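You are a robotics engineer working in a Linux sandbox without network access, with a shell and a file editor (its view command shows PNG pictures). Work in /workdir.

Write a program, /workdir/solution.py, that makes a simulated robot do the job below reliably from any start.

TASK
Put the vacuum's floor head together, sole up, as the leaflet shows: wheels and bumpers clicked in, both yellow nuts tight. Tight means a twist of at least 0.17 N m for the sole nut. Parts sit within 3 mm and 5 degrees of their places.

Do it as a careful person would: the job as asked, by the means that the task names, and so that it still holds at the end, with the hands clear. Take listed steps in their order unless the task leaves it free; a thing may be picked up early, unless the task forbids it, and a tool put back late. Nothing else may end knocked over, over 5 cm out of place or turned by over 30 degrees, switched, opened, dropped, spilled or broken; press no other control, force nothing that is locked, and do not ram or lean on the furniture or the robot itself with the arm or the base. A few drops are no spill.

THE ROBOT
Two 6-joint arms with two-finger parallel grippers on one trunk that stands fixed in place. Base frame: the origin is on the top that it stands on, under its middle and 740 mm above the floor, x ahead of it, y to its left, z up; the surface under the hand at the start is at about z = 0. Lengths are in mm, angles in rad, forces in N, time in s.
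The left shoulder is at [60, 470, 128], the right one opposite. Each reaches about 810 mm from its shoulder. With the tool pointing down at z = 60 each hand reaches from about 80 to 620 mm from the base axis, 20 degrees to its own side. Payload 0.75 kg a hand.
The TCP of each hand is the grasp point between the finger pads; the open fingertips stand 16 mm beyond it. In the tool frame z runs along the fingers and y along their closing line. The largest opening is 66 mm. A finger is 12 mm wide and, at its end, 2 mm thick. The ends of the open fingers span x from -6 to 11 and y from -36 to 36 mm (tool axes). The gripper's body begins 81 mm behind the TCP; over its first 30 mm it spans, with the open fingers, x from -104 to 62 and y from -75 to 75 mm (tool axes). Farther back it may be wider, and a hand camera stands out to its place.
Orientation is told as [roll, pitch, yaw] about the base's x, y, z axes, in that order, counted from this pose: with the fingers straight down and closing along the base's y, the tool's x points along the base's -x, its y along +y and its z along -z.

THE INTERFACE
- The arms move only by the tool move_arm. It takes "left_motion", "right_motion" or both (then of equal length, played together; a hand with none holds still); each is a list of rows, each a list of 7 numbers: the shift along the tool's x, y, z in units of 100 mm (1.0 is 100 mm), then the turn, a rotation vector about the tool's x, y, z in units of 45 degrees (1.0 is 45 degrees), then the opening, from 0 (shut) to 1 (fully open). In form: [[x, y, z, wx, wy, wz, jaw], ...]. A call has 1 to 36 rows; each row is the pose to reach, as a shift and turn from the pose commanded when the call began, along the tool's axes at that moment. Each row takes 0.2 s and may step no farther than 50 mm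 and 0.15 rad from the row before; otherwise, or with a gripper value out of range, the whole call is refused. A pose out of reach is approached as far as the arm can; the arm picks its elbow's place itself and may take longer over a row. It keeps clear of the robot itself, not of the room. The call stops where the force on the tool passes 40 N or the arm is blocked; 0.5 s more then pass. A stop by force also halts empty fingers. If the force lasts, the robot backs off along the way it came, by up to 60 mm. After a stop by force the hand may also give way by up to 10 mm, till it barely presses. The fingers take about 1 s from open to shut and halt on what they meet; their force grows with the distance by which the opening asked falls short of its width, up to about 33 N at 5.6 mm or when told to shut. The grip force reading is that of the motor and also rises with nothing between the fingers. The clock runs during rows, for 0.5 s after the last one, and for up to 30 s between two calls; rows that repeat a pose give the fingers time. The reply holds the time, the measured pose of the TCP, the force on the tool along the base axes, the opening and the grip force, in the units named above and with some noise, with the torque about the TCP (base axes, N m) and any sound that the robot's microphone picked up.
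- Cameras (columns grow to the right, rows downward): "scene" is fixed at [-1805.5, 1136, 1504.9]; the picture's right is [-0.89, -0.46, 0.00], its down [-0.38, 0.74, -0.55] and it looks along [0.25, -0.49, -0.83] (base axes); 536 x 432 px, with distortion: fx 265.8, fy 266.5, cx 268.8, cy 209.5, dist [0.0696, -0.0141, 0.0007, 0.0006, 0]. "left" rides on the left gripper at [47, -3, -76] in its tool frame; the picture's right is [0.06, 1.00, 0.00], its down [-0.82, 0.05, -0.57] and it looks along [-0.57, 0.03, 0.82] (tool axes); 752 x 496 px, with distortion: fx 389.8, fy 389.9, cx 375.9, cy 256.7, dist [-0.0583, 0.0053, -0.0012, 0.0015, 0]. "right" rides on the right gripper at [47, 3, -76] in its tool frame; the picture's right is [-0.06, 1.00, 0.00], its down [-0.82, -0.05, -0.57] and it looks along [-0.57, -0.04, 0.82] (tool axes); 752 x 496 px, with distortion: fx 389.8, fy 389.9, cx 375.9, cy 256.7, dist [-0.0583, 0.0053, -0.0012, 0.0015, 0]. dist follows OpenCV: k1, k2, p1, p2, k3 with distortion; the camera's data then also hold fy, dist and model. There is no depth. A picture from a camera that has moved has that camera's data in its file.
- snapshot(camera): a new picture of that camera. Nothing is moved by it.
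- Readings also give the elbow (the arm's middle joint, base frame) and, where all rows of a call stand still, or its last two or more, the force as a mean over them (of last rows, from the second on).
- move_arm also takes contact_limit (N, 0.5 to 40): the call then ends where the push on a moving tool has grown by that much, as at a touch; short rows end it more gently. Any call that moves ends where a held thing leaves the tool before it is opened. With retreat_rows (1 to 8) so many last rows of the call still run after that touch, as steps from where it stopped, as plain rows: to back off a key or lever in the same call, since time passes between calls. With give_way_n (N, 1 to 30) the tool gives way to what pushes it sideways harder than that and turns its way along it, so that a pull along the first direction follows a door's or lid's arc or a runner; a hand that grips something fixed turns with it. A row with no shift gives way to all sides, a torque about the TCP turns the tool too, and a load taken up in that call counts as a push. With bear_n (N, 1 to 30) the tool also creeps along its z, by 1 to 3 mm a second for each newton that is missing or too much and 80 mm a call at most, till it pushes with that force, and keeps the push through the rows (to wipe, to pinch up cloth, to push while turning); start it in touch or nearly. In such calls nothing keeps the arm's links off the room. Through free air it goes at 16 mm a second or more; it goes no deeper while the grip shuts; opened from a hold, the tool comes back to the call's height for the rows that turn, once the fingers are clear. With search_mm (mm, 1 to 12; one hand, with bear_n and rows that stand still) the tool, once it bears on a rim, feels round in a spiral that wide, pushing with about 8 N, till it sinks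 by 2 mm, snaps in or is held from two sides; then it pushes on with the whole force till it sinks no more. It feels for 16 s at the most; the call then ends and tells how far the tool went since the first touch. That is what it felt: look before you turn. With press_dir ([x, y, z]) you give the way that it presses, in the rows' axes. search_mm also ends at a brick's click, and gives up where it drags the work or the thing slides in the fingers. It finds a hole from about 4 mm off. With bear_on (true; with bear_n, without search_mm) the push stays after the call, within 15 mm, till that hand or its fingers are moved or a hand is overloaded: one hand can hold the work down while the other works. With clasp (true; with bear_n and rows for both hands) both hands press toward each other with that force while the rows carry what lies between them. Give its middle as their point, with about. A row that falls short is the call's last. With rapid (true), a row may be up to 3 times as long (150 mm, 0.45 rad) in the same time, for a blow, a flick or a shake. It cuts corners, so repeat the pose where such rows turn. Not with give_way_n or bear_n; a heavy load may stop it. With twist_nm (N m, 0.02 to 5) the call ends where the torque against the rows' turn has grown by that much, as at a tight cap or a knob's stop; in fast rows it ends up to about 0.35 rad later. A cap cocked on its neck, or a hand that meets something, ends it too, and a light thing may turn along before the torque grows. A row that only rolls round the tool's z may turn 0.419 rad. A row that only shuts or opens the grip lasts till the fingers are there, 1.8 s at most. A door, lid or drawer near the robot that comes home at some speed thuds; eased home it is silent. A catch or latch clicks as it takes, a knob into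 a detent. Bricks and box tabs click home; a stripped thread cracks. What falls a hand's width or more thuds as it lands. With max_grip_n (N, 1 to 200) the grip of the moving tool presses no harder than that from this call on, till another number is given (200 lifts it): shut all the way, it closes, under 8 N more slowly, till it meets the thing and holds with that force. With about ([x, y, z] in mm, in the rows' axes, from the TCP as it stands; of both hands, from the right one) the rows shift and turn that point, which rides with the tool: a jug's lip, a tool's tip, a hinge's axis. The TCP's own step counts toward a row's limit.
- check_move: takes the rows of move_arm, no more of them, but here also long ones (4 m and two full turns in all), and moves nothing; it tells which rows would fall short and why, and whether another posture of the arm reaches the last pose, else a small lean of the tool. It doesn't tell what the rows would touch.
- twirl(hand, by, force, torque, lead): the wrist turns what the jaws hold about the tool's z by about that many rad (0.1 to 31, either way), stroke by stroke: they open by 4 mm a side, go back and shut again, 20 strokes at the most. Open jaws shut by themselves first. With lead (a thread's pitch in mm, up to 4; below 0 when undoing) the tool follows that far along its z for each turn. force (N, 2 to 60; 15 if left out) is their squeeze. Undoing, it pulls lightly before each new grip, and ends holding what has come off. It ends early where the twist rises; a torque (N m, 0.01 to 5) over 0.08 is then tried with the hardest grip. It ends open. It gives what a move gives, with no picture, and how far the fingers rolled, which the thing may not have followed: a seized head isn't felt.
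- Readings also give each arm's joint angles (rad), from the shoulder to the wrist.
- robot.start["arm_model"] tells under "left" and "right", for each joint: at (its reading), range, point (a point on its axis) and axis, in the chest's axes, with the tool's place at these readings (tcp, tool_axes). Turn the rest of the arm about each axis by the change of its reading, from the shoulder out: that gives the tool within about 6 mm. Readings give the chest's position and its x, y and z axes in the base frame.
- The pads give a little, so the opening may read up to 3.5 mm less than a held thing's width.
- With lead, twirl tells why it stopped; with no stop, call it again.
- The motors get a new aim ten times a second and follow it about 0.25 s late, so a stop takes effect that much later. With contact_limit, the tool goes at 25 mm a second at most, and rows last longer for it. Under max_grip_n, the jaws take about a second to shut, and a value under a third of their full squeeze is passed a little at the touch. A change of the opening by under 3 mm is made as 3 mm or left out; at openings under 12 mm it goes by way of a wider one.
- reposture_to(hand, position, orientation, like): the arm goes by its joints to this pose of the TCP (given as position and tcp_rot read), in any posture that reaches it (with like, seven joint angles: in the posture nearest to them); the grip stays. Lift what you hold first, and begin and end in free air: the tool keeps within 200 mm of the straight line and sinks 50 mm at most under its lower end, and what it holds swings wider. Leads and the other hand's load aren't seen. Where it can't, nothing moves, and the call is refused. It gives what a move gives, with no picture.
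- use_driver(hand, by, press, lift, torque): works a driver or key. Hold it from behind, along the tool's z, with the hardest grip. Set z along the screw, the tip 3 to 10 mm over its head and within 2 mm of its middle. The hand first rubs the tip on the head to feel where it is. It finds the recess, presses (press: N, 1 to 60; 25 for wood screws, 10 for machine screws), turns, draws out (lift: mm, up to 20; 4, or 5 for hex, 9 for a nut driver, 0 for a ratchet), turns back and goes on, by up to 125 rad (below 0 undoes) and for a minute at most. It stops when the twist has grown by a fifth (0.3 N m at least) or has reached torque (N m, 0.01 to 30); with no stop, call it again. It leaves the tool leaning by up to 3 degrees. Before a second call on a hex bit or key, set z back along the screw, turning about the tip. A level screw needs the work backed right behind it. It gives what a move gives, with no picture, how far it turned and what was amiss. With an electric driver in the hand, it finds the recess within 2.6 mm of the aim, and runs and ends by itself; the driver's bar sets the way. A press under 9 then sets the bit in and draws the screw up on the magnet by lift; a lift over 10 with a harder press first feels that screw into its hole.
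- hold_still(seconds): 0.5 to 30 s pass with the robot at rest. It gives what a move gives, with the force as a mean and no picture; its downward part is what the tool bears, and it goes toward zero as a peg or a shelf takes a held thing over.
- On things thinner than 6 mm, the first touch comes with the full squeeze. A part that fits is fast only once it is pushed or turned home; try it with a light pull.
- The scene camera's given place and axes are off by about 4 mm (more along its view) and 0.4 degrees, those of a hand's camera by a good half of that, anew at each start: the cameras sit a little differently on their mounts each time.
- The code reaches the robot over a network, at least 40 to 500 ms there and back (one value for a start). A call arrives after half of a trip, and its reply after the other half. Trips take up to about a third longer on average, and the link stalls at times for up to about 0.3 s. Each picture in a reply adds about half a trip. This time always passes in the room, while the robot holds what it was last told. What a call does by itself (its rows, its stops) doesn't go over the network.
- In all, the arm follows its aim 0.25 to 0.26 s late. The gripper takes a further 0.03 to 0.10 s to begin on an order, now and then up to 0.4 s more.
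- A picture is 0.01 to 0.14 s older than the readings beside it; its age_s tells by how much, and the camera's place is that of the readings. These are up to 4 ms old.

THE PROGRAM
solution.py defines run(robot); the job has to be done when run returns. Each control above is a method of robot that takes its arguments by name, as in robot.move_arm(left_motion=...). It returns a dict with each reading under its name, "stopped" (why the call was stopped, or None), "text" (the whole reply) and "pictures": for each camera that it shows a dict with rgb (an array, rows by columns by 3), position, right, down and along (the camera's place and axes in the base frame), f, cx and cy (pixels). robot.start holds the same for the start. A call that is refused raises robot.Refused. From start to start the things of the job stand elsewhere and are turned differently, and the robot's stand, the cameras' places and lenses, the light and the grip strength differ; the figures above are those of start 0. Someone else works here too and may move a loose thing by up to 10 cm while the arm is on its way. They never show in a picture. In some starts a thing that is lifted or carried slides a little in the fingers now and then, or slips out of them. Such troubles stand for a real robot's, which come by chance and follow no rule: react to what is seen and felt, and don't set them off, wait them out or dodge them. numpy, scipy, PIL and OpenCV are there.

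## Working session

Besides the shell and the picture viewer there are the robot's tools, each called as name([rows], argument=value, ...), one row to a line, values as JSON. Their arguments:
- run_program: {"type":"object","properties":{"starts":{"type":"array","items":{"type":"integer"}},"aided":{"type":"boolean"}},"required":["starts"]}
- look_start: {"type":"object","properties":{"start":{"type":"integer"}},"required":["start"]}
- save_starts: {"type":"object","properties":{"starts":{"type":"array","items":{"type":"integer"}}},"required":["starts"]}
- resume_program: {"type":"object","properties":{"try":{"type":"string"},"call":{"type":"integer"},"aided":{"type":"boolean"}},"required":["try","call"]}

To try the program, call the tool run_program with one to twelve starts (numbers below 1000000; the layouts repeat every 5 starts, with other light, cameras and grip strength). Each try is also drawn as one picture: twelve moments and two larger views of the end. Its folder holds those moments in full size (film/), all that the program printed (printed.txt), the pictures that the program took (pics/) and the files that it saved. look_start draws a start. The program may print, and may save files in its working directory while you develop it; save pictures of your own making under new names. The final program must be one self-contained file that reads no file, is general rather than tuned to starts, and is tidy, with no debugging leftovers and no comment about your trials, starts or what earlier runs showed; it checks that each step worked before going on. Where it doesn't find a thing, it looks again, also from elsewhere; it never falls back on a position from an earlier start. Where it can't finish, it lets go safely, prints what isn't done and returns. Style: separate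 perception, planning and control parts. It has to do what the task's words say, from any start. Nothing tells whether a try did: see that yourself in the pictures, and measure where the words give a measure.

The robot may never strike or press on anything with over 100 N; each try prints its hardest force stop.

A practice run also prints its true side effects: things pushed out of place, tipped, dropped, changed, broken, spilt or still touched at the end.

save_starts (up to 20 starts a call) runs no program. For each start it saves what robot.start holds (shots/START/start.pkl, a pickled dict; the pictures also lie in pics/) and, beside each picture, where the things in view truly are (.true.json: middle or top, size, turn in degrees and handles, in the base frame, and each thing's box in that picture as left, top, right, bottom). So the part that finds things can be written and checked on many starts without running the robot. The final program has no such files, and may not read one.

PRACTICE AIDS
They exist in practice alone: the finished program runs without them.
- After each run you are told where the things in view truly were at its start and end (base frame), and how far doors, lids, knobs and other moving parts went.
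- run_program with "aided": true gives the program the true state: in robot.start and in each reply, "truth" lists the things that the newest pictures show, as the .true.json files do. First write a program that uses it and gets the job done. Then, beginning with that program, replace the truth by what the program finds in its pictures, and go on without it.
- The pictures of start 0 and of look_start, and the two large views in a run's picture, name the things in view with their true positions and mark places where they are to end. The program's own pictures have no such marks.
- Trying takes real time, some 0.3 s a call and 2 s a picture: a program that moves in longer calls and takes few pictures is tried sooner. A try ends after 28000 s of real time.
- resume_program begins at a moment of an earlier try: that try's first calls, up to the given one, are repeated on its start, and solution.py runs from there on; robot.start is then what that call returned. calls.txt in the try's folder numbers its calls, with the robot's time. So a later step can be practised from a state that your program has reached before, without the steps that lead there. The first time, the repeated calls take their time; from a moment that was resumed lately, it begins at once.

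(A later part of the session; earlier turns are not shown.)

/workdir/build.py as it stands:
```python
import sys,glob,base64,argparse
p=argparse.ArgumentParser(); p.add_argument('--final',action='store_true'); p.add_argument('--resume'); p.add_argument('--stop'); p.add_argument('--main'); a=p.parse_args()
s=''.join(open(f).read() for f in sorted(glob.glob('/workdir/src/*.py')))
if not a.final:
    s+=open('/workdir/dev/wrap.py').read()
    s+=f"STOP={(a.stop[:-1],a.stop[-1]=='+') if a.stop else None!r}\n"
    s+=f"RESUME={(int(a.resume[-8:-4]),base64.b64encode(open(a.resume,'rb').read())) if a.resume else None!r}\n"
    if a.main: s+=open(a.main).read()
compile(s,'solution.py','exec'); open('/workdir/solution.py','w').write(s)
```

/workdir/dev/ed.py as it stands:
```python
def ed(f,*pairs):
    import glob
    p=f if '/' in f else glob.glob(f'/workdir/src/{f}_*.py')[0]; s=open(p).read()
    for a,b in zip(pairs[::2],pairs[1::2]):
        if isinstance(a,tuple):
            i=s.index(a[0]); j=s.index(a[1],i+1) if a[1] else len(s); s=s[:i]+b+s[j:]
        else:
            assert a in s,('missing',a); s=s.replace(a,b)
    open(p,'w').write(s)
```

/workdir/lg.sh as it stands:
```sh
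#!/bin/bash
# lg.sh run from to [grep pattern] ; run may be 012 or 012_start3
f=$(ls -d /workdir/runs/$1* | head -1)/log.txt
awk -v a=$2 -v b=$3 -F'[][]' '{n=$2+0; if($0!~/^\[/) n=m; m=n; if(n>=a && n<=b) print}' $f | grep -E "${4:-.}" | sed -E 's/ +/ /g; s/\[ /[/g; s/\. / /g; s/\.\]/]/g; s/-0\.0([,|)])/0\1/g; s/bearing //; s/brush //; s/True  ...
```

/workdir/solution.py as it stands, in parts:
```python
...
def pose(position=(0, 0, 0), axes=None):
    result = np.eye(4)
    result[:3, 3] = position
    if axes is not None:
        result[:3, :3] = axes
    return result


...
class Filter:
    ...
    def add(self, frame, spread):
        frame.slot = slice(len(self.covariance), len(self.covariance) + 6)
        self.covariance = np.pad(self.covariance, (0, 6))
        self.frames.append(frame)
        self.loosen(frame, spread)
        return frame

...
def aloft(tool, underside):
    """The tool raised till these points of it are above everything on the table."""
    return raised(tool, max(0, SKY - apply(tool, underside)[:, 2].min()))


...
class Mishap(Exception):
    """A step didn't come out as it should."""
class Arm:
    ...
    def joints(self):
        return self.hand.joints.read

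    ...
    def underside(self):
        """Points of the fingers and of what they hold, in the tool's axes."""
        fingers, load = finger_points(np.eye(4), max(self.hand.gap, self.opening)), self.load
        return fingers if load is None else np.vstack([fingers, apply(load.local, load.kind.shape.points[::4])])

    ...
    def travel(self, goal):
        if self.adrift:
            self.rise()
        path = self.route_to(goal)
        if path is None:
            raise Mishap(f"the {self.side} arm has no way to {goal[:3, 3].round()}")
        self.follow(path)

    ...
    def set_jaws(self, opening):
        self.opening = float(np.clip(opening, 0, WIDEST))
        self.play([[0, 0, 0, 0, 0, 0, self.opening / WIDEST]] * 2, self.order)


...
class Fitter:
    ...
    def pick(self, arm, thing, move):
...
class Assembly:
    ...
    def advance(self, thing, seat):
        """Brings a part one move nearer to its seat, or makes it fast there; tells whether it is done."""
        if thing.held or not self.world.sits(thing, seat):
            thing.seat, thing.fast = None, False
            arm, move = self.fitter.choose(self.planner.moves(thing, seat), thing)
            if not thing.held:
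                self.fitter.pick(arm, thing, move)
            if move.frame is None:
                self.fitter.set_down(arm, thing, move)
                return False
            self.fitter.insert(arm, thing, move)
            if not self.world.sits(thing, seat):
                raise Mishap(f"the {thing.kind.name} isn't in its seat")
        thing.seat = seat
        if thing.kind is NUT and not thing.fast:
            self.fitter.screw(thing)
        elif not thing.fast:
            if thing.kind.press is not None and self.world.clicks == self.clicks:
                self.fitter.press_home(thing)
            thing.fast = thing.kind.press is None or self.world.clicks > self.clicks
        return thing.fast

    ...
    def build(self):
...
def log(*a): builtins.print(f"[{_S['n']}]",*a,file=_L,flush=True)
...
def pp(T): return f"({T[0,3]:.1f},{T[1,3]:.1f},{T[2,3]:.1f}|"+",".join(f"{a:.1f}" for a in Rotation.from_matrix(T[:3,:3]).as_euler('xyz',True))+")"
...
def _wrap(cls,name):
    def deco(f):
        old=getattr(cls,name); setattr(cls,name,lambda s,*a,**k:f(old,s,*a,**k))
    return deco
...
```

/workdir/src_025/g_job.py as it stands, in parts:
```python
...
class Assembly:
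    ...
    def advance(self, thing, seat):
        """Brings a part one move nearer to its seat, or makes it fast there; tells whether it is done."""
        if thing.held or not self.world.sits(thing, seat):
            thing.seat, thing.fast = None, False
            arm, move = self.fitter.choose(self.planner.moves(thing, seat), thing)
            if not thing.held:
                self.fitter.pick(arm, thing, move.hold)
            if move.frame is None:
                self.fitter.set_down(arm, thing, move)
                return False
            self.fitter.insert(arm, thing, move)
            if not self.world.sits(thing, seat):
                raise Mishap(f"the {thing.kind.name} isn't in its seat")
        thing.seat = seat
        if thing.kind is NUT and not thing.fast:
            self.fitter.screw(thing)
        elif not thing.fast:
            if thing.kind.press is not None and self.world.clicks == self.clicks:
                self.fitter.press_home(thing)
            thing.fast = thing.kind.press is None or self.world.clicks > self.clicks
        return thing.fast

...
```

```bash
cd /workdir && ./lg.sh 025_start14 350 400 'track|PRINT|move|heard|choose|discover' 260 | head -70
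```

```text
[350] move r 8 t=697 [139.6 -89.1 77.2] F [0 -4 -1] Tz 0.02 gap 0.0 22.8 
[351] move r 2 t=699 [139.6 -88.9 77.3] F [-2 -4 -2] Tz 0.06 gap 65.9 0.1 
[352] track shell [0.94, 0.96] (160.2,7.4,0|-0.1,0.0,-81.6) d [0.44 0.18 0.01 -0.06 0.05 -0.08]
[352] track bumper [1.07, 1.08] (104.8,-37.7,7.8|0.4,0,-0.4) d [-0.31 -0.25 -0.76 0.06 0.48 -0.1 ]
[354] choose right 0.11 (15.5,27.2,15.0|180.0,0.0,0.0) (0.0,0.0,34.0|0.0,0.0,0.0) seat
[356] move r 24 t=707 [132 -229.5 72.8] F [-2 -4 -3] Tz 0.03 gap 65.9 0.1 
[357] track sole plate [1.06, 1.07] (114.3,-265.7,22.7|0.4,0.3,2.2) d [0.39 0.05 -0.27 0.21 -0.23 -0.24]
[358] move r 7 t=710 [132.1 -229.9 59.6] F [-2 -3 -2] Tz 0.04 gap 28.0 0.0 
[359] move r 8 t=712 [131.5 -229.7 38.3] F [-1 3 1] Tz 0.03 gap 28.0 0.0 
[360] track sole plate [1.11, 1.13] (114.5,-265.7,22.7|0.3,0.2,2.2) d [0.53 0.19 -0.14 0.04 0 -0.03]
[361] move r 4 t=714 [131.9 -228.2 37.9] F [2 3 1] Tz 0.01 gap 28.0 0.1 
[362] move r 4 t=716 [131.7 -229.6 37.7] F [1 -2 -4] Tz -0.07 gap 28.0 0.0 
[363] move r 2 t=717 [131.4 -229.6 37.7] F [1 2 1] Tz 0.04 gap 16.0 32.0 
[364] move r 9 t=720 [131.1 -229.5 67.9] F [-2 0 -1] Tz 0.06 gap 0.0 25.3 stopped in row 9 (right hand): the held thing left the tool; the commanded pose is now the measured one
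[364] PRINT Trying again, as the right arm: stopped in row 9 (right hand): the held thing left the tool; the commanded pose is now the measured one.
[366] move r 6 t=723 [131.6 -229.6 73.9] F [2 5 -2] Tz -0.02 gap 0.0 25.0 
[369] move r 28 t=731 [239.4 -315.1 167.9] F [-0 -0 -2] Tz 0.01 gap 0.0 24.7 
[371] move l 14 t=735 [154 15.2 183.5] F [-2 6 -6] Tz 0.08 gap 65.9 0.0 
[372] track shell [1.21, 1.2] (160.3,7.3,0|-0.1,0.0,-81.6) d [-0.08 -0.35 0.21 -0.13 0.02 -0.04]
[372] track bumper [1.13, 1.15] (104.8,-37.7,7.9|0.4,0.0,-0.4) d [0.08 -0.01 0.22 0.01 0.03 0 ]
[372] track bumper [1.2, 1.22] (-104.9,-37.5,8.3|-1.0,-0.2,179.2) d [0.12 -0.43 0.12 -0.72 0.05 -0.02]
[372] track wheel [0.88, 0.96] (109.2,64.7,24.6|-0.2,0.1,0.1) d [-0.01 0 0.09 0.02 0.01 0.01]
[372] track roll [1.46, 1.47] (0.7,0.4,21.3|-0.2,0,0.1) d [0.25 0.18 -0.3 0.07 -0.03 0 ]
[372] track block [1.1, 1.11] (-107.3,-0.2,3.6|-0.1,-0.6,-179.9) d [-0.17 -0.07 -0.36 -0.02 0.01 -0.06]
[372] track shell [1.2, 1.2] (160.3,7.4,0|-0.1,0.0,-81.6) d [-0.02 -0.06 0.06 -0.04 0.01 0 ]
[374] move l 14 t=741 [229.1 312.6 171.4] F [5 -6 5] Tz 0.03 gap 65.9 0.1 
[376] move r 13 t=745 [153.7 -261.6 186.4] F [1 6 1] Tz -0.04 gap 65.9 0.0 
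[377] track shell [0.92, 0.92] (160.3,7.3,0|-0.1,0.0,-81.6) d [0.08 0.5 0.21 0.09 0.01 -0.02]
[377] track bumper [1.02, 1.01] (104.8,-37.7,8.0|0.5,0,-0.4) d [-0.07 0.09 0.07 0.1 -0.01 0.02]
[377] track nut [1.1, 1.05] (177.1,-327.0,3.1|0.2,-0.9,-1.0) d [-0.02 0.04 -0.22 -0.06 -0.15 0.67]
[377] track nut [0.92, 0.93] (96.0,-330.2,3.1|-0.2,0.5,-0.7) d [0.1 0.05 -0.19 0.07 0.02 -0.51]
[377] track block [0.96, 1.02] (106.5,0.5,4.0|0.1,-0.4,0) d [-0.01 0.04 -0.26 0.02 0.04 -0.01]
[377] track wheel [1.04, 1.04] (109.1,64.6,25.0|-0.2,0.0,0.1) d [-0.08 -0.08 0.47 -0.01 -0.03 0.06]
[377] track roll [0.55, 0.5] (0.7,0.4,21.3|-0.2,0,0.0) d [0.02 -0.05 -0.07 0.01 0 0.01]
[377] discover sole plate [0.9, 0.76, 0.65, 0.39, 0.06, 0.54] ['(114.9,-266.4,21.3|1.0,0.6,1.6)'] 9.4s
[379] choose right 0.11 (15.5,27.2,15.0|180.0,0.0,0.0) (0.0,0.0,34.0|0.0,0.0,0.0) seat
[381] move r 21 t=760 [133.2 -231 69.1] F [-1 -1 -3] Tz -0.02 gap 65.9 0.2 
[382] track sole plate [1.07, 1.09] (115.0,-266.5,22.0|0.5,0.2,1.5) d [0.67 -0.3 0.97 -0.64 -0.61 -0.21]
[383] move r 6 t=762 [133.6 -229.2 58.3] F [1 6 0] Tz 0.03 gap 28.0 0.2 
[384] move r 8 t=765 [132.4 -230.4 36.6] F [-1 4 -0] Tz 0.01 gap 28.0 0.1 
[385] track sole plate [1.11, 1.12] (115.1,-266.6,22.1|0.3,0.2,1.5) d [0.17 0.09 0.05 0.01 0.27 -0.05]
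[386] move r 4 t=767 [132.8 -229 37.1] F [-0 1 1] Tz 0.07 gap 28.0 0.1 
[387] move r 4 t=769 [133.5 -229.7 37.2] F [1 3 2] Tz -0.06 gap 28.0 0.1 
[388] move r 4 t=770 [132.3 -231.6 36.1] F [-0 -2 -4] Tz -0.01 gap 28.0 0.0 
[389] move r 4 t=772 [133.6 -228.9 37 ] F [1 -1 -1] Tz 0.01 gap 28.0 0.0 
[390] move r 4 t=774 [132.3 -229.9 37 ] F [-0 6 1] Tz -0.08 gap 28.0 0.0 
[391] move r 4 t=775 [132.9 -230.2 36.8] F [0 6 -2] Tz -0.08 gap 28.0 0.0 
[392] move r 2 t=777 [132.9 -231.2 36.7] F [-0 -0 -0] Tz -0.06 gap 16.0 31.6 
[393] move r 9 t=779 [135 -232.2 66 ] F [1 -2 -4] Tz -0.01 gap 16.0 32.1 
[395] move r 36 t=788 [188.8 5.4 76 ] F [-1 1 -2] Tz -0.03 gap 16.0 32.0 
[396] track shell [0.82, 0.9, 0.12, 0.05, 0.06, 0.09, 0.18] (160.3,7.0,0|-0.1,0.0,-81.5) d [0.56 -1.95 0.14 -0.24 -0.16 0 ]
[396] track sole plate [1.03, 1.04] (-15.8,27.3,15.1|-179.6,0.5,0.7) d [-0.73 -0.99 0.02 0.3 -0.36 -0.57]
[397] move r 6 t=793 [189.8 4.8 66.9] F [1 2 -2] Tz 0.02 gap 16.0 32.0 
[398] track shell [0.98, 0.99] (160.3,7.0,0|-0.1,0.0,-81.5) d [0.05 0.3 -0.1 0.2 -0.02 -0.01]
[398] track sole plate [1.06, 1.06] (-15.9,27.4,15.2|-179.5,0.5,0.7) d [-0.06 -0.03 -0.03 0.06 -0 -0.02]
[399] move r 4 t=796 [190.1 4.8 68.1] F [-3 -11 -4] Tz 0.01 gap 16.0 32.0 
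[400] move r 4 t=798 [190.1 6.5 65.2] F [4 10 0] Tz 0.01 gap 16.0 31.7 
```

```bash
cd /workdir && cat > dev/drop.py <<'EOF'
# practice only: let parts fall on purpose, to exercise the recovery
def MAIN(job):
    rnd=np.random.default_rng(int(abs(job.arms['left'].joints.sum())*1e6)); done=set()
    @_wrap(Fitter,'pick')
    def _(old,s,arm,thing,move):
        old(s,arm,thing,move); k=thing.kind
        if k in done: return
        done.add(k); way=rnd.uniform(0.25,0.6) if rnd.random()<FAR.get(k.name.split()[-1],0) else 0
        if way:
            goal=aloft(arm.tool,arm.underside()); goal=pose(np.r_[way*(move.place-thing.place)[:2,3],0])@goal
            with suppress(Mishap): arm.travel(goal)
        log('DROP',k.name,round(way,2),pp(thing.place))
        arm.set_jaws(arm.hand.gap+6); arm.set_jaws(0)
        raise Mishap(f'DROP {k.name} {way:.2f}')
    job.build()
FAR=dict(block=.4,roll=.1,wheel=.15,bumper=.5,plate=.15,nut=.5)
EOF
python3 - <<'EOF'
exec(open('/workdir/dev/ed.py').read())
ed('g','self.fitter.pick(arm, thing, move.hold)','self.fitter.pick(arm, thing, move)')
EOF
python3 build.py --main dev/drop.py && tail -3 solution.py | cut -c1-100
```

```text
        raise Mishap(f'DROP {k.name} {way:.2f}')
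    job.build()
FAR=dict(block=.4,roll=.1,wheel=.15,bumper=.5,plate=.15,nut=.5)
```

run_program(starts=[21,22,23,24,25,26,27,28,29,30,31,32], aided=true)

```text
start 21: the program ran to its end; ended at 1629 s after 919 calls; force stops 0; side effects: none; picture: runs/026_start21/film.png
truly, at the start (base frame, mm): floor head shell middle [171.0, 28.0, 18.0], turned -96.0 degrees; brush roll middle [142.0, 233.0, 26.0], turned 1.0 degrees; sole plate middle [137.0, -230.0, 19.0], turned 7.0 degrees; rubber bumper middle [250.0, 315.0, 16.0], turned -89.0 degrees; orange t-shirt middle [424.0, -354.0, 35.0], its own corners (two of the hem, then the upper outer ends) [[322.0, -375.0, 2.0], [415.0, -391.0, 2.0], [498.0, -423.0, 3.0], [387.0, -259.0, 1.0]], the middle of its top edge [527.0, -322.0, 9.0], 23% lying open; yellow tea towel middle [454.0, 400.0, 28.0], its own corners [[438.0, 371.0, 1.0], [396.0, 317.0, 8.0], [480.0, 339.0, 1.0], [473.0, 569.0, 1.0]], 21% lying open; brush roll tray middle [140.0, 278.0, 15.0], turned -89.0 degrees; sole plate tray middle [139.0, -248.0, 11.0], turned -83.0 degrees; floor head leaflet middle [447.0, 14.0, 133.0], turned -94.0 degrees
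truly, at the end (base frame, mm): floor head shell middle [152.0, 32.0, 18.0], turned -99.0 degrees; bearing block middle [100.0, -69.0, 19.0], turned 81.0 degrees; bearing block middle [134.0, 143.0, 19.0], turned -99.0 degrees; brush roll middle [117.0, 38.0, 22.0], turned -99.0 degrees; sole plate middle [140.0, 34.0, 31.0], turned -98.0 degrees; rear wheel middle [198.0, 135.0, 25.0], turned -99.0 degrees; rear wheel middle [165.0, -81.0, 25.0], turned -99.0 degrees; sole nut middle [190.0, 79.0, 32.0], turned -6.0 degrees; rubber bumper middle [64.0, -61.0, 20.0], turned -98.0 degrees; sole nut middle [174.0, -24.0, 32.0], turned 41.0 degrees; rubber bumper middle [96.0, 147.0, 20.0], turned -98.0 degrees; brush roll tray middle [140.0, 278.0, 15.0], turned -89.0 degrees; sole plate tray middle [139.0, -248.0, 11.0], turned -83.0 degrees; orange t-shirt middle [424.0, -354.0, 35.0], its own corners (two of the hem, then the upper outer ends) [[322.0, -375.0, 2.0], [415.0, -391.0, 2.0], [498.0, -423.0, 3.0], [387.0, -259.0, 1.0]], the middle of its top edge [527.0, -322.0, 9.0], 23% lying open; yellow tea towel middle [454.0, 400.0, 28.0], its own corners [[438.0, 371.0, 1.0], [396.0, 317.0, 8.0], [480.0, 339.0, 1.0], [473.0, 569.0, 1.0]], 21% lying open; floor head leaflet middle [447.0, 14.0, 133.0], turned -94.0 degrees
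55 Trying again, as DROP bearing block 0.00.
139 Trying again, as DROP brush roll 0.00.
188 Trying again, as DROP wheel 0.35.
313 Trying again, as DROP bumper 0.43.
433 Trying again, as DROP sole plate 0.00.
486 Trying again, as DROP nut 0.00.
695 The nut took a twist of 0.28 N m.
899 The nut took a twist of 0.29 N m.
919 The floor head is put together.

start 22: the program ran to its end; ended at 1630 s after 904 calls; force stops 0; side effects: none; picture: runs/026_start22/film.png
truly, at the start (base frame, mm): floor head shell middle [167.0, 7.0, 18.0], turned -97.0 degrees; brush roll middle [134.0, 233.0, 26.0], turned 2.0 degrees; sole plate middle [170.0, -249.0, 19.0], turned -3.0 degrees; rubber bumper middle [242.0, 316.0, 16.0], turned -88.0 degrees; floor head leaflet middle [470.0, 64.0, 133.0], turned -90.0 degrees; sole plate tray middle [169.0, -267.0, 11.0], turned -93.0 degrees; yellow tea towel middle [454.0, 401.0, 28.0], its own corners [[438.0, 371.0, 1.0], [396.0, 317.0, 8.0], [480.0, 339.0, 1.0], [473.0, 569.0, 1.0]], 21% lying open; brush roll tray middle [133.0, 278.0, 15.0], turned -88.0 degrees; orange t-shirt middle [424.0, -354.0, 35.0], its own corners (two of the hem, then the upper outer ends) [[322.0, -374.0, 2.0], [415.0, -390.0, 2.0], [498.0, -423.0, 3.0], [388.0, -259.0, 1.0]], the middle of its top edge [527.0, -322.0, 9.0], 23% lying open
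truly, at the end (base frame, mm): floor head shell middle [153.0, 10.0, 18.0], turned -99.0 degrees; bearing block middle [100.0, -90.0, 19.0], turned 81.0 degrees; bearing block middle [135.0, 121.0, 19.0], turned -99.0 degrees; brush roll middle [118.0, 17.0, 22.0], turned -99.0 degrees; sole plate middle [141.0, 12.0, 31.0], turned -99.0 degrees; rear wheel middle [200.0, 112.0, 25.0], turned -99.0 degrees; rear wheel middle [164.0, -103.0, 25.0], turned -99.0 degrees; sole nut middle [174.0, -46.0, 32.0], turned 50.0 degrees; rubber bumper middle [63.0, -82.0, 20.0], turned -100.0 degrees; sole nut middle [190.0, 56.0, 32.0], turned 25.0 degrees; rubber bumper middle [97.0, 125.0, 20.0], turned -100.0 degrees; sole plate tray middle [169.0, -267.0, 11.0], turned -93.0 degrees; brush roll tray middle [131.0, 280.0, 15.0], turned -88.0 degrees; orange t-shirt middle [424.0, -354.0, 35.0], its own corners (two of the hem, then the upper outer ends) [[322.0, -374.0, 2.0], [415.0, -390.0, 2.0], [498.0, -423.0, 3.0], [388.0, -259.0, 1.0]], the middle of its top edge [527.0, -322.0, 9.0], 23% lying open; yellow tea towel middle [454.0, 401.0, 28.0], its own corners [[438.0, 371.0, 1.0], [396.0, 317.0, 8.0], [480.0, 339.0, 1.0], [473.0, 569.0, 1.0]], 21% lying open; floor head leaflet middle [470.0, 64.0, 133.0], turned -90.0 degrees
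55 Trying again, as DROP bearing block 0.00.
131 Trying again, as DROP brush roll 0.00.
186 Trying again, as DROP wheel 0.37.
297 Trying again, as DROP bumper 0.52.
395 Trying again, as DROP sole plate 0.00.
447 Trying again, as DROP nut 0.37.
654 The nut took a twist of 0.24 N m.
884 The nut took a twist of 0.25 N m.
904 The floor head is put together.

start 23: the program ran to its end; ended at 2339 s after 1455 calls; force stops 0; side effects: none; picture: runs/026_start23/film.png
truly, at the start (base frame, mm): floor head shell middle [206.0, 28.0, 18.0], turned -103.0 degrees; brush roll middle [127.0, 235.0, 26.0], turned -1.0 degrees; sole plate middle [157.0, -241.0, 19.0], turned -7.0 degrees; floor head leaflet middle [447.0, 3.0, 133.0], turned -87.0 degrees; yellow tea towel middle [454.0, 401.0, 28.0], its own corners [[438.0, 371.0, 1.0], [396.0, 317.0, 8.0], [480.0, 339.0, 1.0], [473.0, 569.0, 1.0]], 21% lying open; sole plate tray middle [155.0, -260.0, 11.0], turned -97.0 degrees; orange t-shirt middle [424.0, -354.0, 35.0], its own corners (two of the hem, then the upper outer ends) [[322.0, -374.0, 2.0], [415.0, -390.0, 2.0], [498.0, -423.0, 3.0], [388.0, -259.0, 1.0]], the middle of its top edge [527.0, -322.0, 9.0], 23% lying open; brush roll tray middle [129.0, 280.0, 15.0], turned -91.0 degrees
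truly, at the end (base frame, mm): floor head shell middle [205.0, 28.0, 18.0], turned -102.0 degrees; bearing block middle [148.0, -70.0, 19.0], turned 78.0 degrees; bearing block middle [193.0, 140.0, 19.0], turned -102.0 degrees; brush roll middle [171.0, 36.0, 22.0], turned -102.0 degrees; sole plate middle [194.0, 30.0, 31.0], turned -102.0 degrees; rear wheel middle [257.0, 128.0, 25.0], turned -102.0 degrees; rear wheel middle [211.0, -85.0, 25.0], turned 78.0 degrees; rubber bumper middle [111.0, -60.0, 20.0], turned -102.0 degrees; sole nut middle [243.0, -349.0, 11.0], turned 26.0 degrees; rubber bumper middle [155.0, 146.0, 20.0], turned -101.0 degrees; brush roll tray middle [129.0, 281.0, 15.0], turned -91.0 degrees; sole plate tray middle [156.0, -260.0, 11.0], turned -98.0 degrees; orange t-shirt middle [424.0, -354.0, 35.0], its own corners (two of the hem, then the upper outer ends) [[322.0, -374.0, 2.0], [415.0, -390.0, 2.0], [498.0, -423.0, 3.0], [388.0, -259.0, 1.0]], the middle of its top edge [527.0, -322.0, 9.0], 23% lying open; yellow tea towel middle [454.0, 401.0, 28.0], its own corners [[438.0, 371.0, 1.0], [396.0, 317.0, 8.0], [480.0, 339.0, 1.0], [473.0, 569.0, 1.0]], 21% lying open; floor head leaflet middle [447.0, 3.0, 133.0], turned -87.0 degrees
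56 Trying again, as DROP bearing block 0.00.
146 Trying again, as DROP brush roll 0.00.
191 Trying again, as DROP wheel 0.00.
300 Trying again, as DROP bumper 0.00.
424 Trying again, as DROP sole plate 0.00.
483 Trying again, as DROP nut 0.00.
639 Trying again, as the nut doesn't go in.
733 Trying again, as the nut doesn't go in.
826 Trying again, as the nut doesn't go in.
930 Trying again, as the nut doesn't go in.
1041 Trying again, as the nut doesn't go in.
1141 Trying again, as the nut doesn't go in.
1236 Trying again, as the nut doesn't go in.
1346 Trying again, as the nut doesn't go in.
1433 Trying again, as the nut doesn't go in.
1455 Not in place or not fast: nut, nut.

start 24: the program ran to its end; ended at 263 s after 132 calls; force stops 0; side effects: none; picture: runs/026_start24/film.png
truly, at the start (base frame, mm): floor head shell middle [205.0, 9.0, 18.0], turned -81.0 degrees; brush roll middle [146.0, 236.0, 26.0], turned 5.0 degrees; sole plate middle [124.0, -244.0, 19.0], turned 3.0 degrees; floor head leaflet middle [440.0, 55.0, 133.0], turned -86.0 degrees; yellow tea towel middle [454.0, 401.0, 28.0], its own corners [[438.0, 371.0, 1.0], [396.0, 317.0, 8.0], [480.0, 339.0, 1.0], [473.0, 569.0, 1.0]], 21% lying open; brush roll tray middle [142.0, 281.0, 15.0], turned -85.0 degrees; sole plate tray middle [125.0, -263.0, 11.0], turned -87.0 degrees; orange t-shirt middle [424.0, -354.0, 35.0], its own corners (two of the hem, then the upper outer ends) [[322.0, -374.0, 2.0], [415.0, -390.0, 2.0], [498.0, -423.0, 3.0], [388.0, -259.0, 1.0]], the middle of its top edge [527.0, -322.0, 9.0], 23% lying open
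truly, at the end (base frame, mm): floor head shell middle [205.0, 11.0, 18.0], turned -81.0 degrees; bearing block middle [153.0, 111.0, 19.0], turned -81.0 degrees; bearing block middle [95.0, 204.0, 19.0], turned -80.0 degrees; brush roll middle [146.0, 236.0, 26.0], turned 5.0 degrees; sole plate middle [124.0, -244.0, 19.0], turned 3.0 degrees; sole nut middle [188.0, -328.0, 11.0], turned 93.0 degrees; rubber bumper middle [249.0, 325.0, 16.0], turned -85.0 degrees; brush roll tray middle [142.0, 281.0, 15.0], turned -85.0 degrees; sole plate tray middle [125.0, -263.0, 11.0], turned -87.0 degrees; orange t-shirt middle [424.0, -354.0, 35.0], its own corners (two of the hem, then the upper outer ends) [[322.0, -374.0, 2.0], [415.0, -390.0, 2.0], [498.0, -423.0, 3.0], [388.0, -259.0, 1.0]], the middle of its top edge [527.0, -322.0, 9.0], 23% lying open; yellow tea towel middle [454.0, 401.0, 28.0], its own corners [[438.0, 371.0, 1.0], [396.0, 317.0, 8.0], [480.0, 339.0, 1.0], [473.0, 569.0, 1.0]], 21% lying open; floor head leaflet middle [440.0, 55.0, 133.0], turned -86.0 degrees
57 Trying again, as DROP bearing block 0.46.
94 Trying again, as neither hand gets there.
98 Trying again, as neither hand gets there.
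101 Trying again, as neither hand gets there.
104 Trying again, as neither hand gets there.
107 Trying again, as neither hand gets there.
110 Trying again, as neither hand gets there.
113 Trying again, as neither hand gets there.
116 Trying again, as neither hand gets there.
119 Trying again, as neither hand gets there.
122 Trying again, as neither hand gets there.
132 Not in place or not fast: bearing block, brush roll, wheel, wheel, bumper, bumper, sole plate, nut, nut.

start 25: the program ran to its end; ended at 2888 s after 1561 calls; force stops 0; side effects: none; picture: runs/026_start25/film.png
truly, at the start (base frame, mm): floor head shell middle [162.0, -5.0, 18.0], turned -88.0 degrees; brush roll middle [141.0, 234.0, 26.0], turned 3.0 degrees; sole plate middle [164.0, -252.0, 19.0], turned 0.0 degrees; floor head leaflet middle [464.0, 52.0, 133.0], turned -85.0 degrees; yellow tea towel middle [454.0, 400.0, 28.0], its own corners [[438.0, 371.0, 1.0], [396.0, 317.0, 8.0], [480.0, 339.0, 1.0], [473.0, 569.0, 1.0]], 21% lying open; brush roll tray middle [139.0, 278.0, 15.0], turned -87.0 degrees; sole plate tray middle [164.0, -271.0, 11.0], turned -90.0 degrees; orange t-shirt middle [424.0, -354.0, 35.0], its own corners (two of the hem, then the upper outer ends) [[322.0, -375.0, 2.0], [415.0, -391.0, 2.0], [498.0, -423.0, 3.0], [387.0, -259.0, 1.0]], the middle of its top edge [527.0, -322.0, 9.0], 23% lying open
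truly, at the end (base frame, mm): floor head shell middle [144.0, 0.0, 18.0], turned -92.0 degrees; bearing block middle [105.0, -105.0, 19.0], turned 88.0 degrees; bearing block middle [112.0, 108.0, 19.0], turned -92.0 degrees; brush roll middle [109.0, 3.0, 22.0], turned -92.0 degrees; sole plate middle [132.0, 2.0, 31.0], turned -92.0 degrees; rear wheel middle [178.0, 108.0, 25.0], turned -92.0 degrees; rear wheel middle [170.0, -110.0, 25.0], turned 88.0 degrees; sole nut middle [176.0, 51.0, 32.0], turned 15.0 degrees; rubber bumper middle [67.0, -102.0, 20.0], turned -93.0 degrees; sole nut middle [172.0, -53.0, 32.0], turned 69.0 degrees; rubber bumper middle [75.0, 108.0, 20.0], turned -93.0 degrees; sole plate tray middle [164.0, -271.0, 11.0], turned -90.0 degrees; brush roll tray middle [138.0, 279.0, 15.0], turned -87.0 degrees; orange t-shirt middle [424.0, -354.0, 35.0], its own corners (two of the hem, then the upper outer ends) [[322.0, -375.0, 2.0], [415.0, -391.0, 2.0], [498.0, -423.0, 3.0], [387.0, -259.0, 1.0]], the middle of its top edge [527.0, -322.0, 9.0], 23% lying open; yellow tea towel middle [454.0, 400.0, 28.0], its own corners [[438.0, 371.0, 1.0], [396.0, 317.0, 8.0], [480.0, 339.0, 1.0], [473.0, 569.0, 1.0]], 21% lying open; floor head leaflet middle [464.0, 52.0, 133.0], turned -85.0 degrees
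59 Trying again, as DROP bearing block 0.50.
127 Trying again, as the bearing block has been moved.
177 Trying again, as DROP brush roll 0.00.
233 Trying again, as DROP wheel 0.00.
360 Trying again, as DROP bumper 0.54.
471 Trying again, as DROP sole plate 0.00.
521 Trying again, as DROP nut 0.27.
651 Trying again, as the nut doesn't go in.
767 Trying again, as the nut doesn't go in.
878 Trying again, as the nut doesn't go in.
995 Trying again, as the nut doesn't go in.
1104 Trying again, as the nut doesn't go in.
1115 Trying again, as the right arm: stopped in row 10 (right hand): the held thing left the tool; the commanded po
1341 The nut took a twist of 0.24 N m.
1541 The nut took a twist of 0.25 N m.
1561 The floor head is put together.

start 26: the program ran to its end; ended at 198 s after 98 calls; force stops 0; side effects: none; picture: runs/026_start26/film.png
truly, at the start (base frame, mm): floor head shell middle [171.0, 28.0, 18.0], turned -96.0 degrees; brush roll middle [142.0, 233.0, 26.0], turned 1.0 degrees; sole plate middle [137.0, -230.0, 19.0], turned 7.0 degrees; rubber bumper middle [250.0, 315.0, 16.0], turned -89.0 degrees; floor head leaflet middle [447.0, 14.0, 133.0], turned -94.0 degrees; sole plate tray middle [139.0, -248.0, 11.0], turned -83.0 degrees; yellow tea towel middle [454.0, 400.0, 28.0], its own corners [[438.0, 371.0, 1.0], [396.0, 317.0, 8.0], [480.0, 339.0, 1.0], [473.0, 569.0, 1.0]], 21% lying open; brush roll tray middle [140.0, 278.0, 15.0], turned -89.0 degrees; orange t-shirt middle [424.0, -354.0, 35.0], its own corners (two of the hem, then the upper outer ends) [[322.0, -375.0, 2.0], [415.0, -391.0, 2.0], [498.0, -423.0, 3.0], [387.0, -259.0, 1.0]], the middle of its top edge [527.0, -322.0, 9.0], 23% lying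 open
truly, at the end (base frame, mm): floor head shell middle [171.0, 28.0, 18.0], turned -96.0 degrees; bearing block middle [76.0, 277.0, 10.0], turned -80.0 degrees; brush roll middle [142.0, 233.0, 26.0], turned 1.0 degrees; sole plate middle [137.0, -230.0, 19.0], turned 7.0 degrees; rear wheel middle [184.0, 319.0, 26.0], turned -89.0 degrees; sole nut middle [206.0, -309.0, 11.0], turned 97.0 degrees; rubber bumper middle [250.0, 315.0, 16.0], turned -89.0 degrees; brush roll tray middle [140.0, 278.0, 15.0], turned -89.0 degrees; sole plate tray middle [139.0, -248.0, 11.0], turned -83.0 degrees; orange t-shirt middle [424.0, -354.0, 35.0], its own corners (two of the hem, then the upper outer ends) [[322.0, -375.0, 2.0], [415.0, -391.0, 2.0], [498.0, -423.0, 3.0], [387.0, -259.0, 1.0]], the middle of its top edge [527.0, -322.0, 9.0], 23% lying open; yellow tea towel middle [454.0, 400.0, 28.0], its own corners [[438.0, 371.0, 1.0], [396.0, 317.0, 8.0], [480.0, 339.0, 1.0], [473.0, 569.0, 1.0]], 21% lying open; floor head leaflet middle [447.0, 14.0, 133.0], turned -94.0 degrees
58 Trying again, as DROP bearing block 0.32.
64 Trying again, as neither hand gets there.
67 Trying again, as neither hand gets there.
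70 Trying again, as neither hand gets there.
73 Trying again, as neither hand gets there.
76 Trying again, as neither hand gets there.
79 Trying again, as neither hand gets there.
82 Trying again, as neither hand gets there.
85 Trying again, as neither hand gets there.
88 Trying again, as neither hand gets there.
98 Not in place or not fast: bearing block, bearing block, brush roll, wheel, wheel, bumper, bumper, sole plate,

start 27: the program ran to its end; ended at 248 s after 126 calls; force stops 0; side effects: none; picture: runs/026_start27/film.png
truly, at the start (base frame, mm): floor head shell middle [167.0, 7.0, 18.0], turned -97.0 degrees; brush roll middle [134.0, 233.0, 26.0], turned 2.0 degrees; sole plate middle [170.0, -249.0, 19.0], turned -3.0 degrees; rubber bumper middle [242.0, 316.0, 16.0], turned -88.0 degrees; floor head leaflet middle [470.0, 63.0, 133.0], turned -90.0 degrees; yellow tea towel middle [454.0, 400.0, 28.0], its own corners [[438.0, 371.0, 1.0], [396.0, 317.0, 8.0], [480.0, 339.0, 1.0], [473.0, 569.0, 1.0]], 21% lying open; sole plate tray middle [169.0, -267.0, 11.0], turned -93.0 degrees; brush roll tray middle [133.0, 278.0, 15.0], turned -88.0 degrees; orange t-shirt middle [424.0, -354.0, 35.0], its own corners (two of the hem, then the upper outer ends) [[322.0, -375.0, 2.0], [415.0, -391.0, 2.0], [498.0, -423.0, 3.0], [387.0, -259.0, 1.0]], the middle of its top edge [527.0, -322.0, 9.0], 23% lying open
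truly, at the end (base frame, mm): floor head shell middle [167.0, 10.0, 18.0], turned -97.0 degrees; bearing block middle [146.0, 120.0, 19.0], turned -97.0 degrees; brush roll middle [134.0, 233.0, 26.0], turned 2.0 degrees; sole plate middle [170.0, -249.0, 19.0], turned -3.0 degrees; sole nut middle [225.0, -338.0, 11.0], turned 87.0 degrees; rubber bumper middle [242.0, 316.0, 16.0], turned -88.0 degrees; sole plate tray middle [169.0, -267.0, 11.0], turned -93.0 degrees; brush roll tray middle [133.0, 278.0, 15.0], turned -88.0 degrees; orange t-shirt middle [424.0, -354.0, 35.0], its own corners (two of the hem, then the upper outer ends) [[322.0, -375.0, 2.0], [415.0, -391.0, 2.0], [498.0, -423.0, 3.0], [387.0, -259.0, 1.0]], the middle of its top edge [527.0, -322.0, 9.0], 23% lying open; yellow tea towel middle [454.0, 400.0, 28.0], its own corners [[438.0, 371.0, 1.0], [396.0, 317.0, 8.0], [480.0, 339.0, 1.0], [473.0, 569.0, 1.0]], 21% lying open; floor head leaflet middle [470.0, 63.0, 133.0], turned -90.0 degrees
54 Trying again, as DROP bearing block 0.00.
88 Trying again, as neither hand gets there.
92 Trying again, as neither hand gets there.
95 Trying again, as neither hand gets there.
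98 Trying again, as neither hand gets there.
101 Trying again, as neither hand gets there.
104 Trying again, as neither hand gets there.
107 Trying again, as neither hand gets there.
110 Trying again, as neither hand gets there.
113 Trying again, as neither hand gets there.
116 Trying again, as neither hand gets there.
126 Not in place or not fast: bearing block, brush roll, wheel, wheel, bumper, bumper, sole plate, nut, nut.

start 28: the program ran to its end; ended at 619 s after 250 calls; force stops 0; side effects: none; picture: runs/026_start28/film.png
truly, at the start (base frame, mm): floor head shell middle [206.0, 28.0, 18.0], turned -103.0 degrees; brush roll middle [127.0, 235.0, 26.0], turned -1.0 degrees; sole plate middle [157.0, -241.0, 19.0], turned -7.0 degrees; rubber bumper middle [239.0, 312.0, 16.0], turned -91.0 degrees; floor head leaflet middle [447.0, 3.0, 133.0], turned -87.0 degrees; yellow tea towel middle [454.0, 401.0, 28.0], its own corners [[438.0, 371.0, 1.0], [396.0, 317.0, 8.0], [480.0, 339.0, 1.0], [473.0, 569.0, 1.0]], 21% lying open; brush roll tray middle [129.0, 280.0, 15.0], turned -91.0 degrees; sole plate tray middle [155.0, -260.0, 11.0], turned -97.0 degrees; orange t-shirt middle [424.0, -354.0, 35.0], its own corners (two of the hem, then the upper outer ends) [[322.0, -374.0, 2.0], [415.0, -390.0, 2.0], [498.0, -423.0, 3.0], [388.0, -259.0, 1.0]], the middle of its top edge [527.0, -322.0, 9.0], 23% lying open
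truly, at the end (base frame, mm): floor head shell middle [206.0, 28.0, 18.0], turned -103.0 degrees; bearing block middle [148.0, -69.0, 19.0], turned 77.0 degrees; bearing block middle [195.0, 140.0, 19.0], turned -103.0 degrees; brush roll middle [111.0, 148.0, 36.0], turned 2.0 degrees; sole plate middle [157.0, -241.0, 19.0], turned -7.0 degrees; sole nut middle [205.0, -335.0, 11.0], turned 83.0 degrees; rubber bumper middle [240.0, 313.0, 16.0], turned -91.0 degrees; sole plate tray middle [155.0, -260.0, 11.0], turned -97.0 degrees; brush roll tray middle [129.0, 280.0, 15.0], turned -91.0 degrees; orange t-shirt middle [424.0, -354.0, 35.0], its own corners (two of the hem, then the upper outer ends) [[322.0, -374.0, 2.0], [415.0, -390.0, 2.0], [498.0, -423.0, 3.0], [388.0, -259.0, 1.0]], the middle of its top edge [527.0, -322.0, 9.0], 23% lying open; yellow tea towel middle [454.0, 401.0, 28.0], its own corners [[438.0, 371.0, 1.0], [396.0, 317.0, 8.0], [480.0, 339.0, 1.0], [473.0, 569.0, 1.0]], 21% lying open; floor head leaflet middle [447.0, 3.0, 133.0], turned -87.0 degrees
55 Trying again, as DROP bearing block 0.00.
130 Trying again, as DROP brush roll 0.48.
201 Trying again, as something is in the way of the left hand.
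207 Trying again, as neither hand gets there.
210 Trying again, as neither hand gets there.
213 Trying again, as neither hand gets there.
216 Trying again, as neither hand gets there.
219 Trying again, as neither hand gets there.
222 Trying again, as neither hand gets there.
225 Trying again, as neither hand gets there.
228 Trying again, as neither hand gets there.
250 Not in place or not fast: brush roll, wheel, wheel, bumper, bumper, sole plate, nut, nut.

start 29: the program ran to its end; ended at 1073 s after 568 calls; force stops 6, the hardest at 40 N; side effects: none; picture: runs/026_start29/film.png
truly, at the start (base frame, mm): floor head shell middle [205.0, 9.0, 18.0], turned -81.0 degrees; brush roll middle [146.0, 236.0, 26.0], turned 5.0 degrees; sole plate middle [124.0, -244.0, 19.0], turned 3.0 degrees; rubber bumper middle [249.0, 325.0, 16.0], turned -85.0 degrees; floor head leaflet middle [440.0, 55.0, 133.0], turned -86.0 degrees; yellow tea towel middle [454.0, 400.0, 28.0], its own corners [[438.0, 371.0, 1.0], [396.0, 317.0, 8.0], [480.0, 339.0, 1.0], [473.0, 569.0, 1.0]], 21% lying open; brush roll tray middle [142.0, 281.0, 15.0], turned -85.0 degrees; orange t-shirt middle [424.0, -354.0, 35.0], its own corners (two of the hem, then the upper outer ends) [[322.0, -375.0, 2.0], [415.0, -391.0, 2.0], [498.0, -423.0, 3.0], [387.0, -259.0, 1.0]], the middle of its top edge [527.0, -322.0, 9.0], 23% lying open; sole plate tray middle [124.0, -263.0, 11.0], turned -87.0 degrees
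truly, at the end (base frame, mm): floor head shell middle [203.0, 15.0, 18.0], turned -82.0 degrees; bearing block middle [183.0, -95.0, 19.0], turned 98.0 degrees; bearing block middle [153.0, 117.0, 19.0], turned -82.0 degrees; brush roll middle [168.0, 11.0, 22.0], turned -82.0 degrees; sole plate middle [124.0, -244.0, 19.0], turned 3.0 degrees; rear wheel middle [217.0, 127.0, 25.0], turned -82.0 degrees; rear wheel middle [247.0, -89.0, 25.0], turned 98.0 degrees; sole nut middle [187.0, -328.0, 11.0], turned 93.0 degrees; rubber bumper middle [115.0, 110.0, 20.0], turned 98.0 degrees; brush roll tray middle [142.0, 282.0, 15.0], turned -85.0 degrees; sole plate tray middle [124.0, -263.0, 11.0], turned -87.0 degrees; orange t-shirt middle [424.0, -354.0, 35.0], its own corners (two of the hem, then the upper outer ends) [[322.0, -375.0, 2.0], [415.0, -391.0, 2.0], [498.0, -423.0, 3.0], [387.0, -259.0, 1.0]], the middle of its top edge [527.0, -322.0, 9.0], 23% lying open; yellow tea towel middle [454.0, 400.0, 28.0], its own corners [[438.0, 371.0, 1.0], [396.0, 317.0, 8.0], [480.0, 339.0, 1.0], [473.0, 569.0, 1.0]], 21% lying open; floor head leaflet middle [441.0, 55.0, 133.0], turned -86.0 degrees
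54 Trying again, as DROP bearing block 0.00.
159 Trying again, as DROP brush roll 0.56.
191 Trying again, as the brush roll has slid, or the shell has been moved.
228 Trying again, as DROP wheel 0.00.
334 Trying again, as DROP bumper 0.33.
422 Trying again, as the left arm: stopped in row 4 (left hand): the force on the tool passed its limit at 40 N (t
458 Trying again, as the left arm: stopped in row 5 (left hand): the force on the tool passed its limit at 40 N (t
477 Trying again, as the left arm: stopped in row 4 (left hand): the force on the tool passed its limit at 40 N (t
497 Trying again, as the left arm: stopped in row 6 (left hand): the force on the tool passed its limit at 40 N (t
516 Trying again, as the left arm: stopped in row 3 (left hand): the force on the tool passed its limit at 40 N (t
535 Trying again, as the left arm: stopped in row 4 (left hand): the force on the tool passed its limit at 40 N (t
568 Not in place or not fast: bumper, bumper, sole plate, nut, nut.

start 30: the program ran to its end; ended at 321 s after 169 calls; force stops 0; side effects: none; picture: runs/026_start30/film.png
truly, at the start (base frame, mm): floor head shell middle [162.0, -5.0, 18.0], turned -88.0 degrees; brush roll middle [141.0, 234.0, 26.0], turned 3.0 degrees; sole plate middle [164.0, -252.0, 19.0], turned 0.0 degrees; rubber bumper middle [247.0, 318.0, 16.0], turned -87.0 degrees; floor head leaflet middle [464.0, 52.0, 133.0], turned -85.0 degrees; yellow tea towel middle [454.0, 400.0, 28.0], its own corners [[438.0, 371.0, 1.0], [396.0, 317.0, 8.0], [480.0, 339.0, 1.0], [473.0, 569.0, 1.0]], 21% lying open; brush roll tray middle [139.0, 278.0, 15.0], turned -87.0 degrees; sole plate tray middle [164.0, -271.0, 11.0], turned -90.0 degrees; orange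 t-shirt middle [424.0, -354.0, 35.0], its own corners (two of the hem, then the upper outer ends) [[322.0, -375.0, 2.0], [415.0, -391.0, 2.0], [498.0, -423.0, 3.0], [387.0, -259.0, 1.0]], the middle of its top edge [527.0, -322.0, 9.0], 23% lying open
truly, at the end (base frame, mm): floor head shell middle [162.0, -4.0, 18.0], turned -89.0 degrees; bearing block middle [123.0, 101.0, 19.0], turned -89.0 degrees; bearing block middle [79.0, 206.0, 19.0], turned -80.0 degrees; brush roll middle [141.0, 234.0, 26.0], turned 3.0 degrees; sole plate middle [164.0, -252.0, 19.0], turned 0.0 degrees; rear wheel middle [181.0, 320.0, 26.0], turned -87.0 degrees; sole nut middle [224.0, -339.0, 11.0], turned 90.0 degrees; rubber bumper middle [247.0, 318.0, 16.0], turned -87.0 degrees; sole plate tray middle [164.0, -271.0, 11.0], turned -90.0 degrees; brush roll tray middle [139.0, 278.0, 15.0], turned -87.0 degrees; orange t-shirt middle [424.0, -354.0, 35.0], its own corners (two of the hem, then the upper outer ends) [[322.0, -375.0, 2.0], [415.0, -391.0, 2.0], [498.0, -423.0, 3.0], [387.0, -259.0, 1.0]], the middle of its top edge [527.0, -322.0, 9.0], 23% lying open; yellow tea towel middle [454.0, 400.0, 28.0], its own corners [[438.0, 371.0, 1.0], [396.0, 317.0, 8.0], [480.0, 339.0, 1.0], [473.0, 569.0, 1.0]], 21% lying open; floor head leaflet middle [464.0, 52.0, 133.0], turned -85.0 degrees
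56 Trying again, as DROP bearing block 0.44.
127 Trying again, as neither hand gets there.
133 Trying again, as neither hand gets there.
136 Trying again, as neither hand gets there.
139 Trying again, as neither hand gets there.
142 Trying again, as neither hand gets there.
145 Trying again, as neither hand gets there.
148 Trying again, as neither hand gets there.
151 Trying again, as neither hand gets there.
154 Trying again, as neither hand gets there.
157 Trying again, as neither hand gets there.
169 Not in place or not fast: bearing block, brush roll, wheel, wheel, bumper, bumper, sole plate, nut, nut.

start 31: the program ran to its end; ended at 242 s after 103 calls; force stops 0; side effects: none; picture: runs/026_start31/film.png
truly, at the start (base frame, mm): floor head shell middle [171.0, 28.0, 18.0], turned -96.0 degrees; brush roll middle [141.0, 233.0, 26.0], turned 1.0 degrees; sole plate middle [137.0, -230.0, 19.0], turned 7.0 degrees; rubber bumper middle [249.0, 315.0, 16.0], turned -89.0 degrees; floor head leaflet middle [447.0, 14.0, 133.0], turned -94.0 degrees; brush roll tray middle [140.0, 278.0, 15.0], turned -89.0 degrees; sole plate tray middle [139.0, -248.0, 11.0], turned -83.0 degrees; yellow tea towel middle [454.0, 401.0, 28.0], its own corners [[438.0, 371.0, 1.0], [396.0, 317.0, 8.0], [480.0, 339.0, 1.0], [473.0, 569.0, 1.0]], 21% lying open; orange t-shirt middle [424.0, -354.0, 35.0], its own corners (two of the hem, then the upper outer ends) [[322.0, -374.0, 2.0], [415.0, -390.0, 2.0], [498.0, -423.0, 3.0], [388.0, -259.0, 1.0]], the middle of its top edge [527.0, -322.0, 9.0], 23% lying open
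truly, at the end (base frame, mm): floor head shell middle [171.0, 28.0, 18.0], turned -96.0 degrees; brush roll middle [141.0, 233.0, 26.0], turned 1.0 degrees; sole plate middle [137.0, -230.0, 19.0], turned 7.0 degrees; rear wheel middle [184.0, 319.0, 26.0], turned -89.0 degrees; sole nut middle [206.0, -309.0, 11.0], turned 97.0 degrees; rubber bumper middle [249.0, 315.0, 16.0], turned -89.0 degrees; brush roll tray middle [140.0, 278.0, 15.0], turned -89.0 degrees; sole plate tray middle [139.0, -248.0, 11.0], turned -83.0 degrees; orange t-shirt middle [424.0, -354.0, 35.0], its own corners (two of the hem, then the upper outer ends) [[322.0, -374.0, 2.0], [415.0, -390.0, 2.0], [498.0, -423.0, 3.0], [388.0, -259.0, 1.0]], the middle of its top edge [527.0, -322.0, 9.0], 23% lying open; yellow tea towel middle [454.0, 401.0, 28.0], its own corners [[438.0, 371.0, 1.0], [396.0, 317.0, 8.0], [480.0, 339.0, 1.0], [473.0, 569.0, 1.0]], 21% lying open; floor head leaflet middle [447.0, 14.0, 133.0], turned -94.0 degrees
59 Trying again, as DROP bearing block 0.00.
69 Trying again, as neither hand gets there.
72 Trying again, as neither hand gets there.
75 Trying again, as neither hand gets there.
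78 Trying again, as neither hand gets there.
81 Trying again, as neither hand gets there.
84 Trying again, as neither hand gets there.
87 Trying again, as neither hand gets there.
90 Trying again, as neither hand gets there.
93 Trying again, as neither hand gets there.
103 Not in place or not fast: bearing block, bearing block, brush roll, wheel, wheel, bumper, bumper, sole plate,

start 32: the program ran to its end; ended at 210 s after 104 calls; force stops 0; side effects: none; picture: runs/026_start32/film.png
truly, at the start (base frame, mm): floor head shell middle [167.0, 7.0, 18.0], turned -97.0 degrees; brush roll middle [134.0, 233.0, 26.0], turned 2.0 degrees; sole plate middle [170.0, -249.0, 19.0], turned -3.0 degrees; rubber bumper middle [242.0, 316.0, 16.0], turned -88.0 degrees; floor head leaflet middle [470.0, 63.0, 133.0], turned -90.0 degrees; yellow tea towel middle [454.0, 400.0, 28.0], its own corners [[438.0, 371.0, 1.0], [396.0, 317.0, 8.0], [480.0, 339.0, 1.0], [473.0, 569.0, 1.0]], 21% lying open; brush roll tray middle [133.0, 278.0, 15.0], turned -88.0 degrees; sole plate tray middle [169.0, -267.0, 11.0], turned -93.0 degrees; orange t-shirt middle [424.0, -354.0, 35.0], its own corners (two of the hem, then the upper outer ends) [[322.0, -375.0, 2.0], [415.0, -391.0, 2.0], [498.0, -423.0, 3.0], [387.0, -259.0, 1.0]], the middle of its top edge [527.0, -322.0, 9.0], 23% lying open
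truly, at the end (base frame, mm): floor head shell middle [167.0, 7.0, 18.0], turned -97.0 degrees; bearing block middle [66.0, 275.0, 10.0], turned -78.0 degrees; brush roll middle [134.0, 233.0, 26.0], turned 2.0 degrees; sole plate middle [170.0, -249.0, 19.0], turned -3.0 degrees; rear wheel middle [176.0, 319.0, 26.0], turned -88.0 degrees; sole nut middle [225.0, -338.0, 11.0], turned 87.0 degrees; sole plate tray middle [169.0, -267.0, 11.0], turned -93.0 degrees; brush roll tray middle [133.0, 278.0, 15.0], turned -88.0 degrees; orange t-shirt middle [424.0, -354.0, 35.0], its own corners (two of the hem, then the upper outer ends) [[322.0, -375.0, 2.0], [415.0, -391.0, 2.0], [498.0, -423.0, 3.0], [387.0, -259.0, 1.0]], the middle of its top edge [527.0, -322.0, 9.0], 23% lying open; yellow tea towel middle [454.0, 400.0, 28.0], its own corners [[438.0, 371.0, 1.0], [396.0, 317.0, 8.0], [480.0, 339.0, 1.0], [473.0, 569.0, 1.0]], 21% lying open; floor head leaflet middle [470.0, 63.0, 133.0], turned -90.0 degrees
58 Trying again, as DROP bearing block 0.29.
70 Trying again, as neither hand gets there.
73 Trying again, as neither hand gets there.
76 Trying again, as neither hand gets there.
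79 Trying again, as neither hand gets there.
82 Trying again, as neither hand gets there.
85 Trying again, as neither hand gets there.
88 Trying again, as neither hand gets there.
91 Trying again, as neither hand gets there.
94 Trying again, as neither hand gets there.
104 Not in place or not fast: bearing block, bearing block, brush roll, wheel, wheel, bumper, bumper, sole plate,
```

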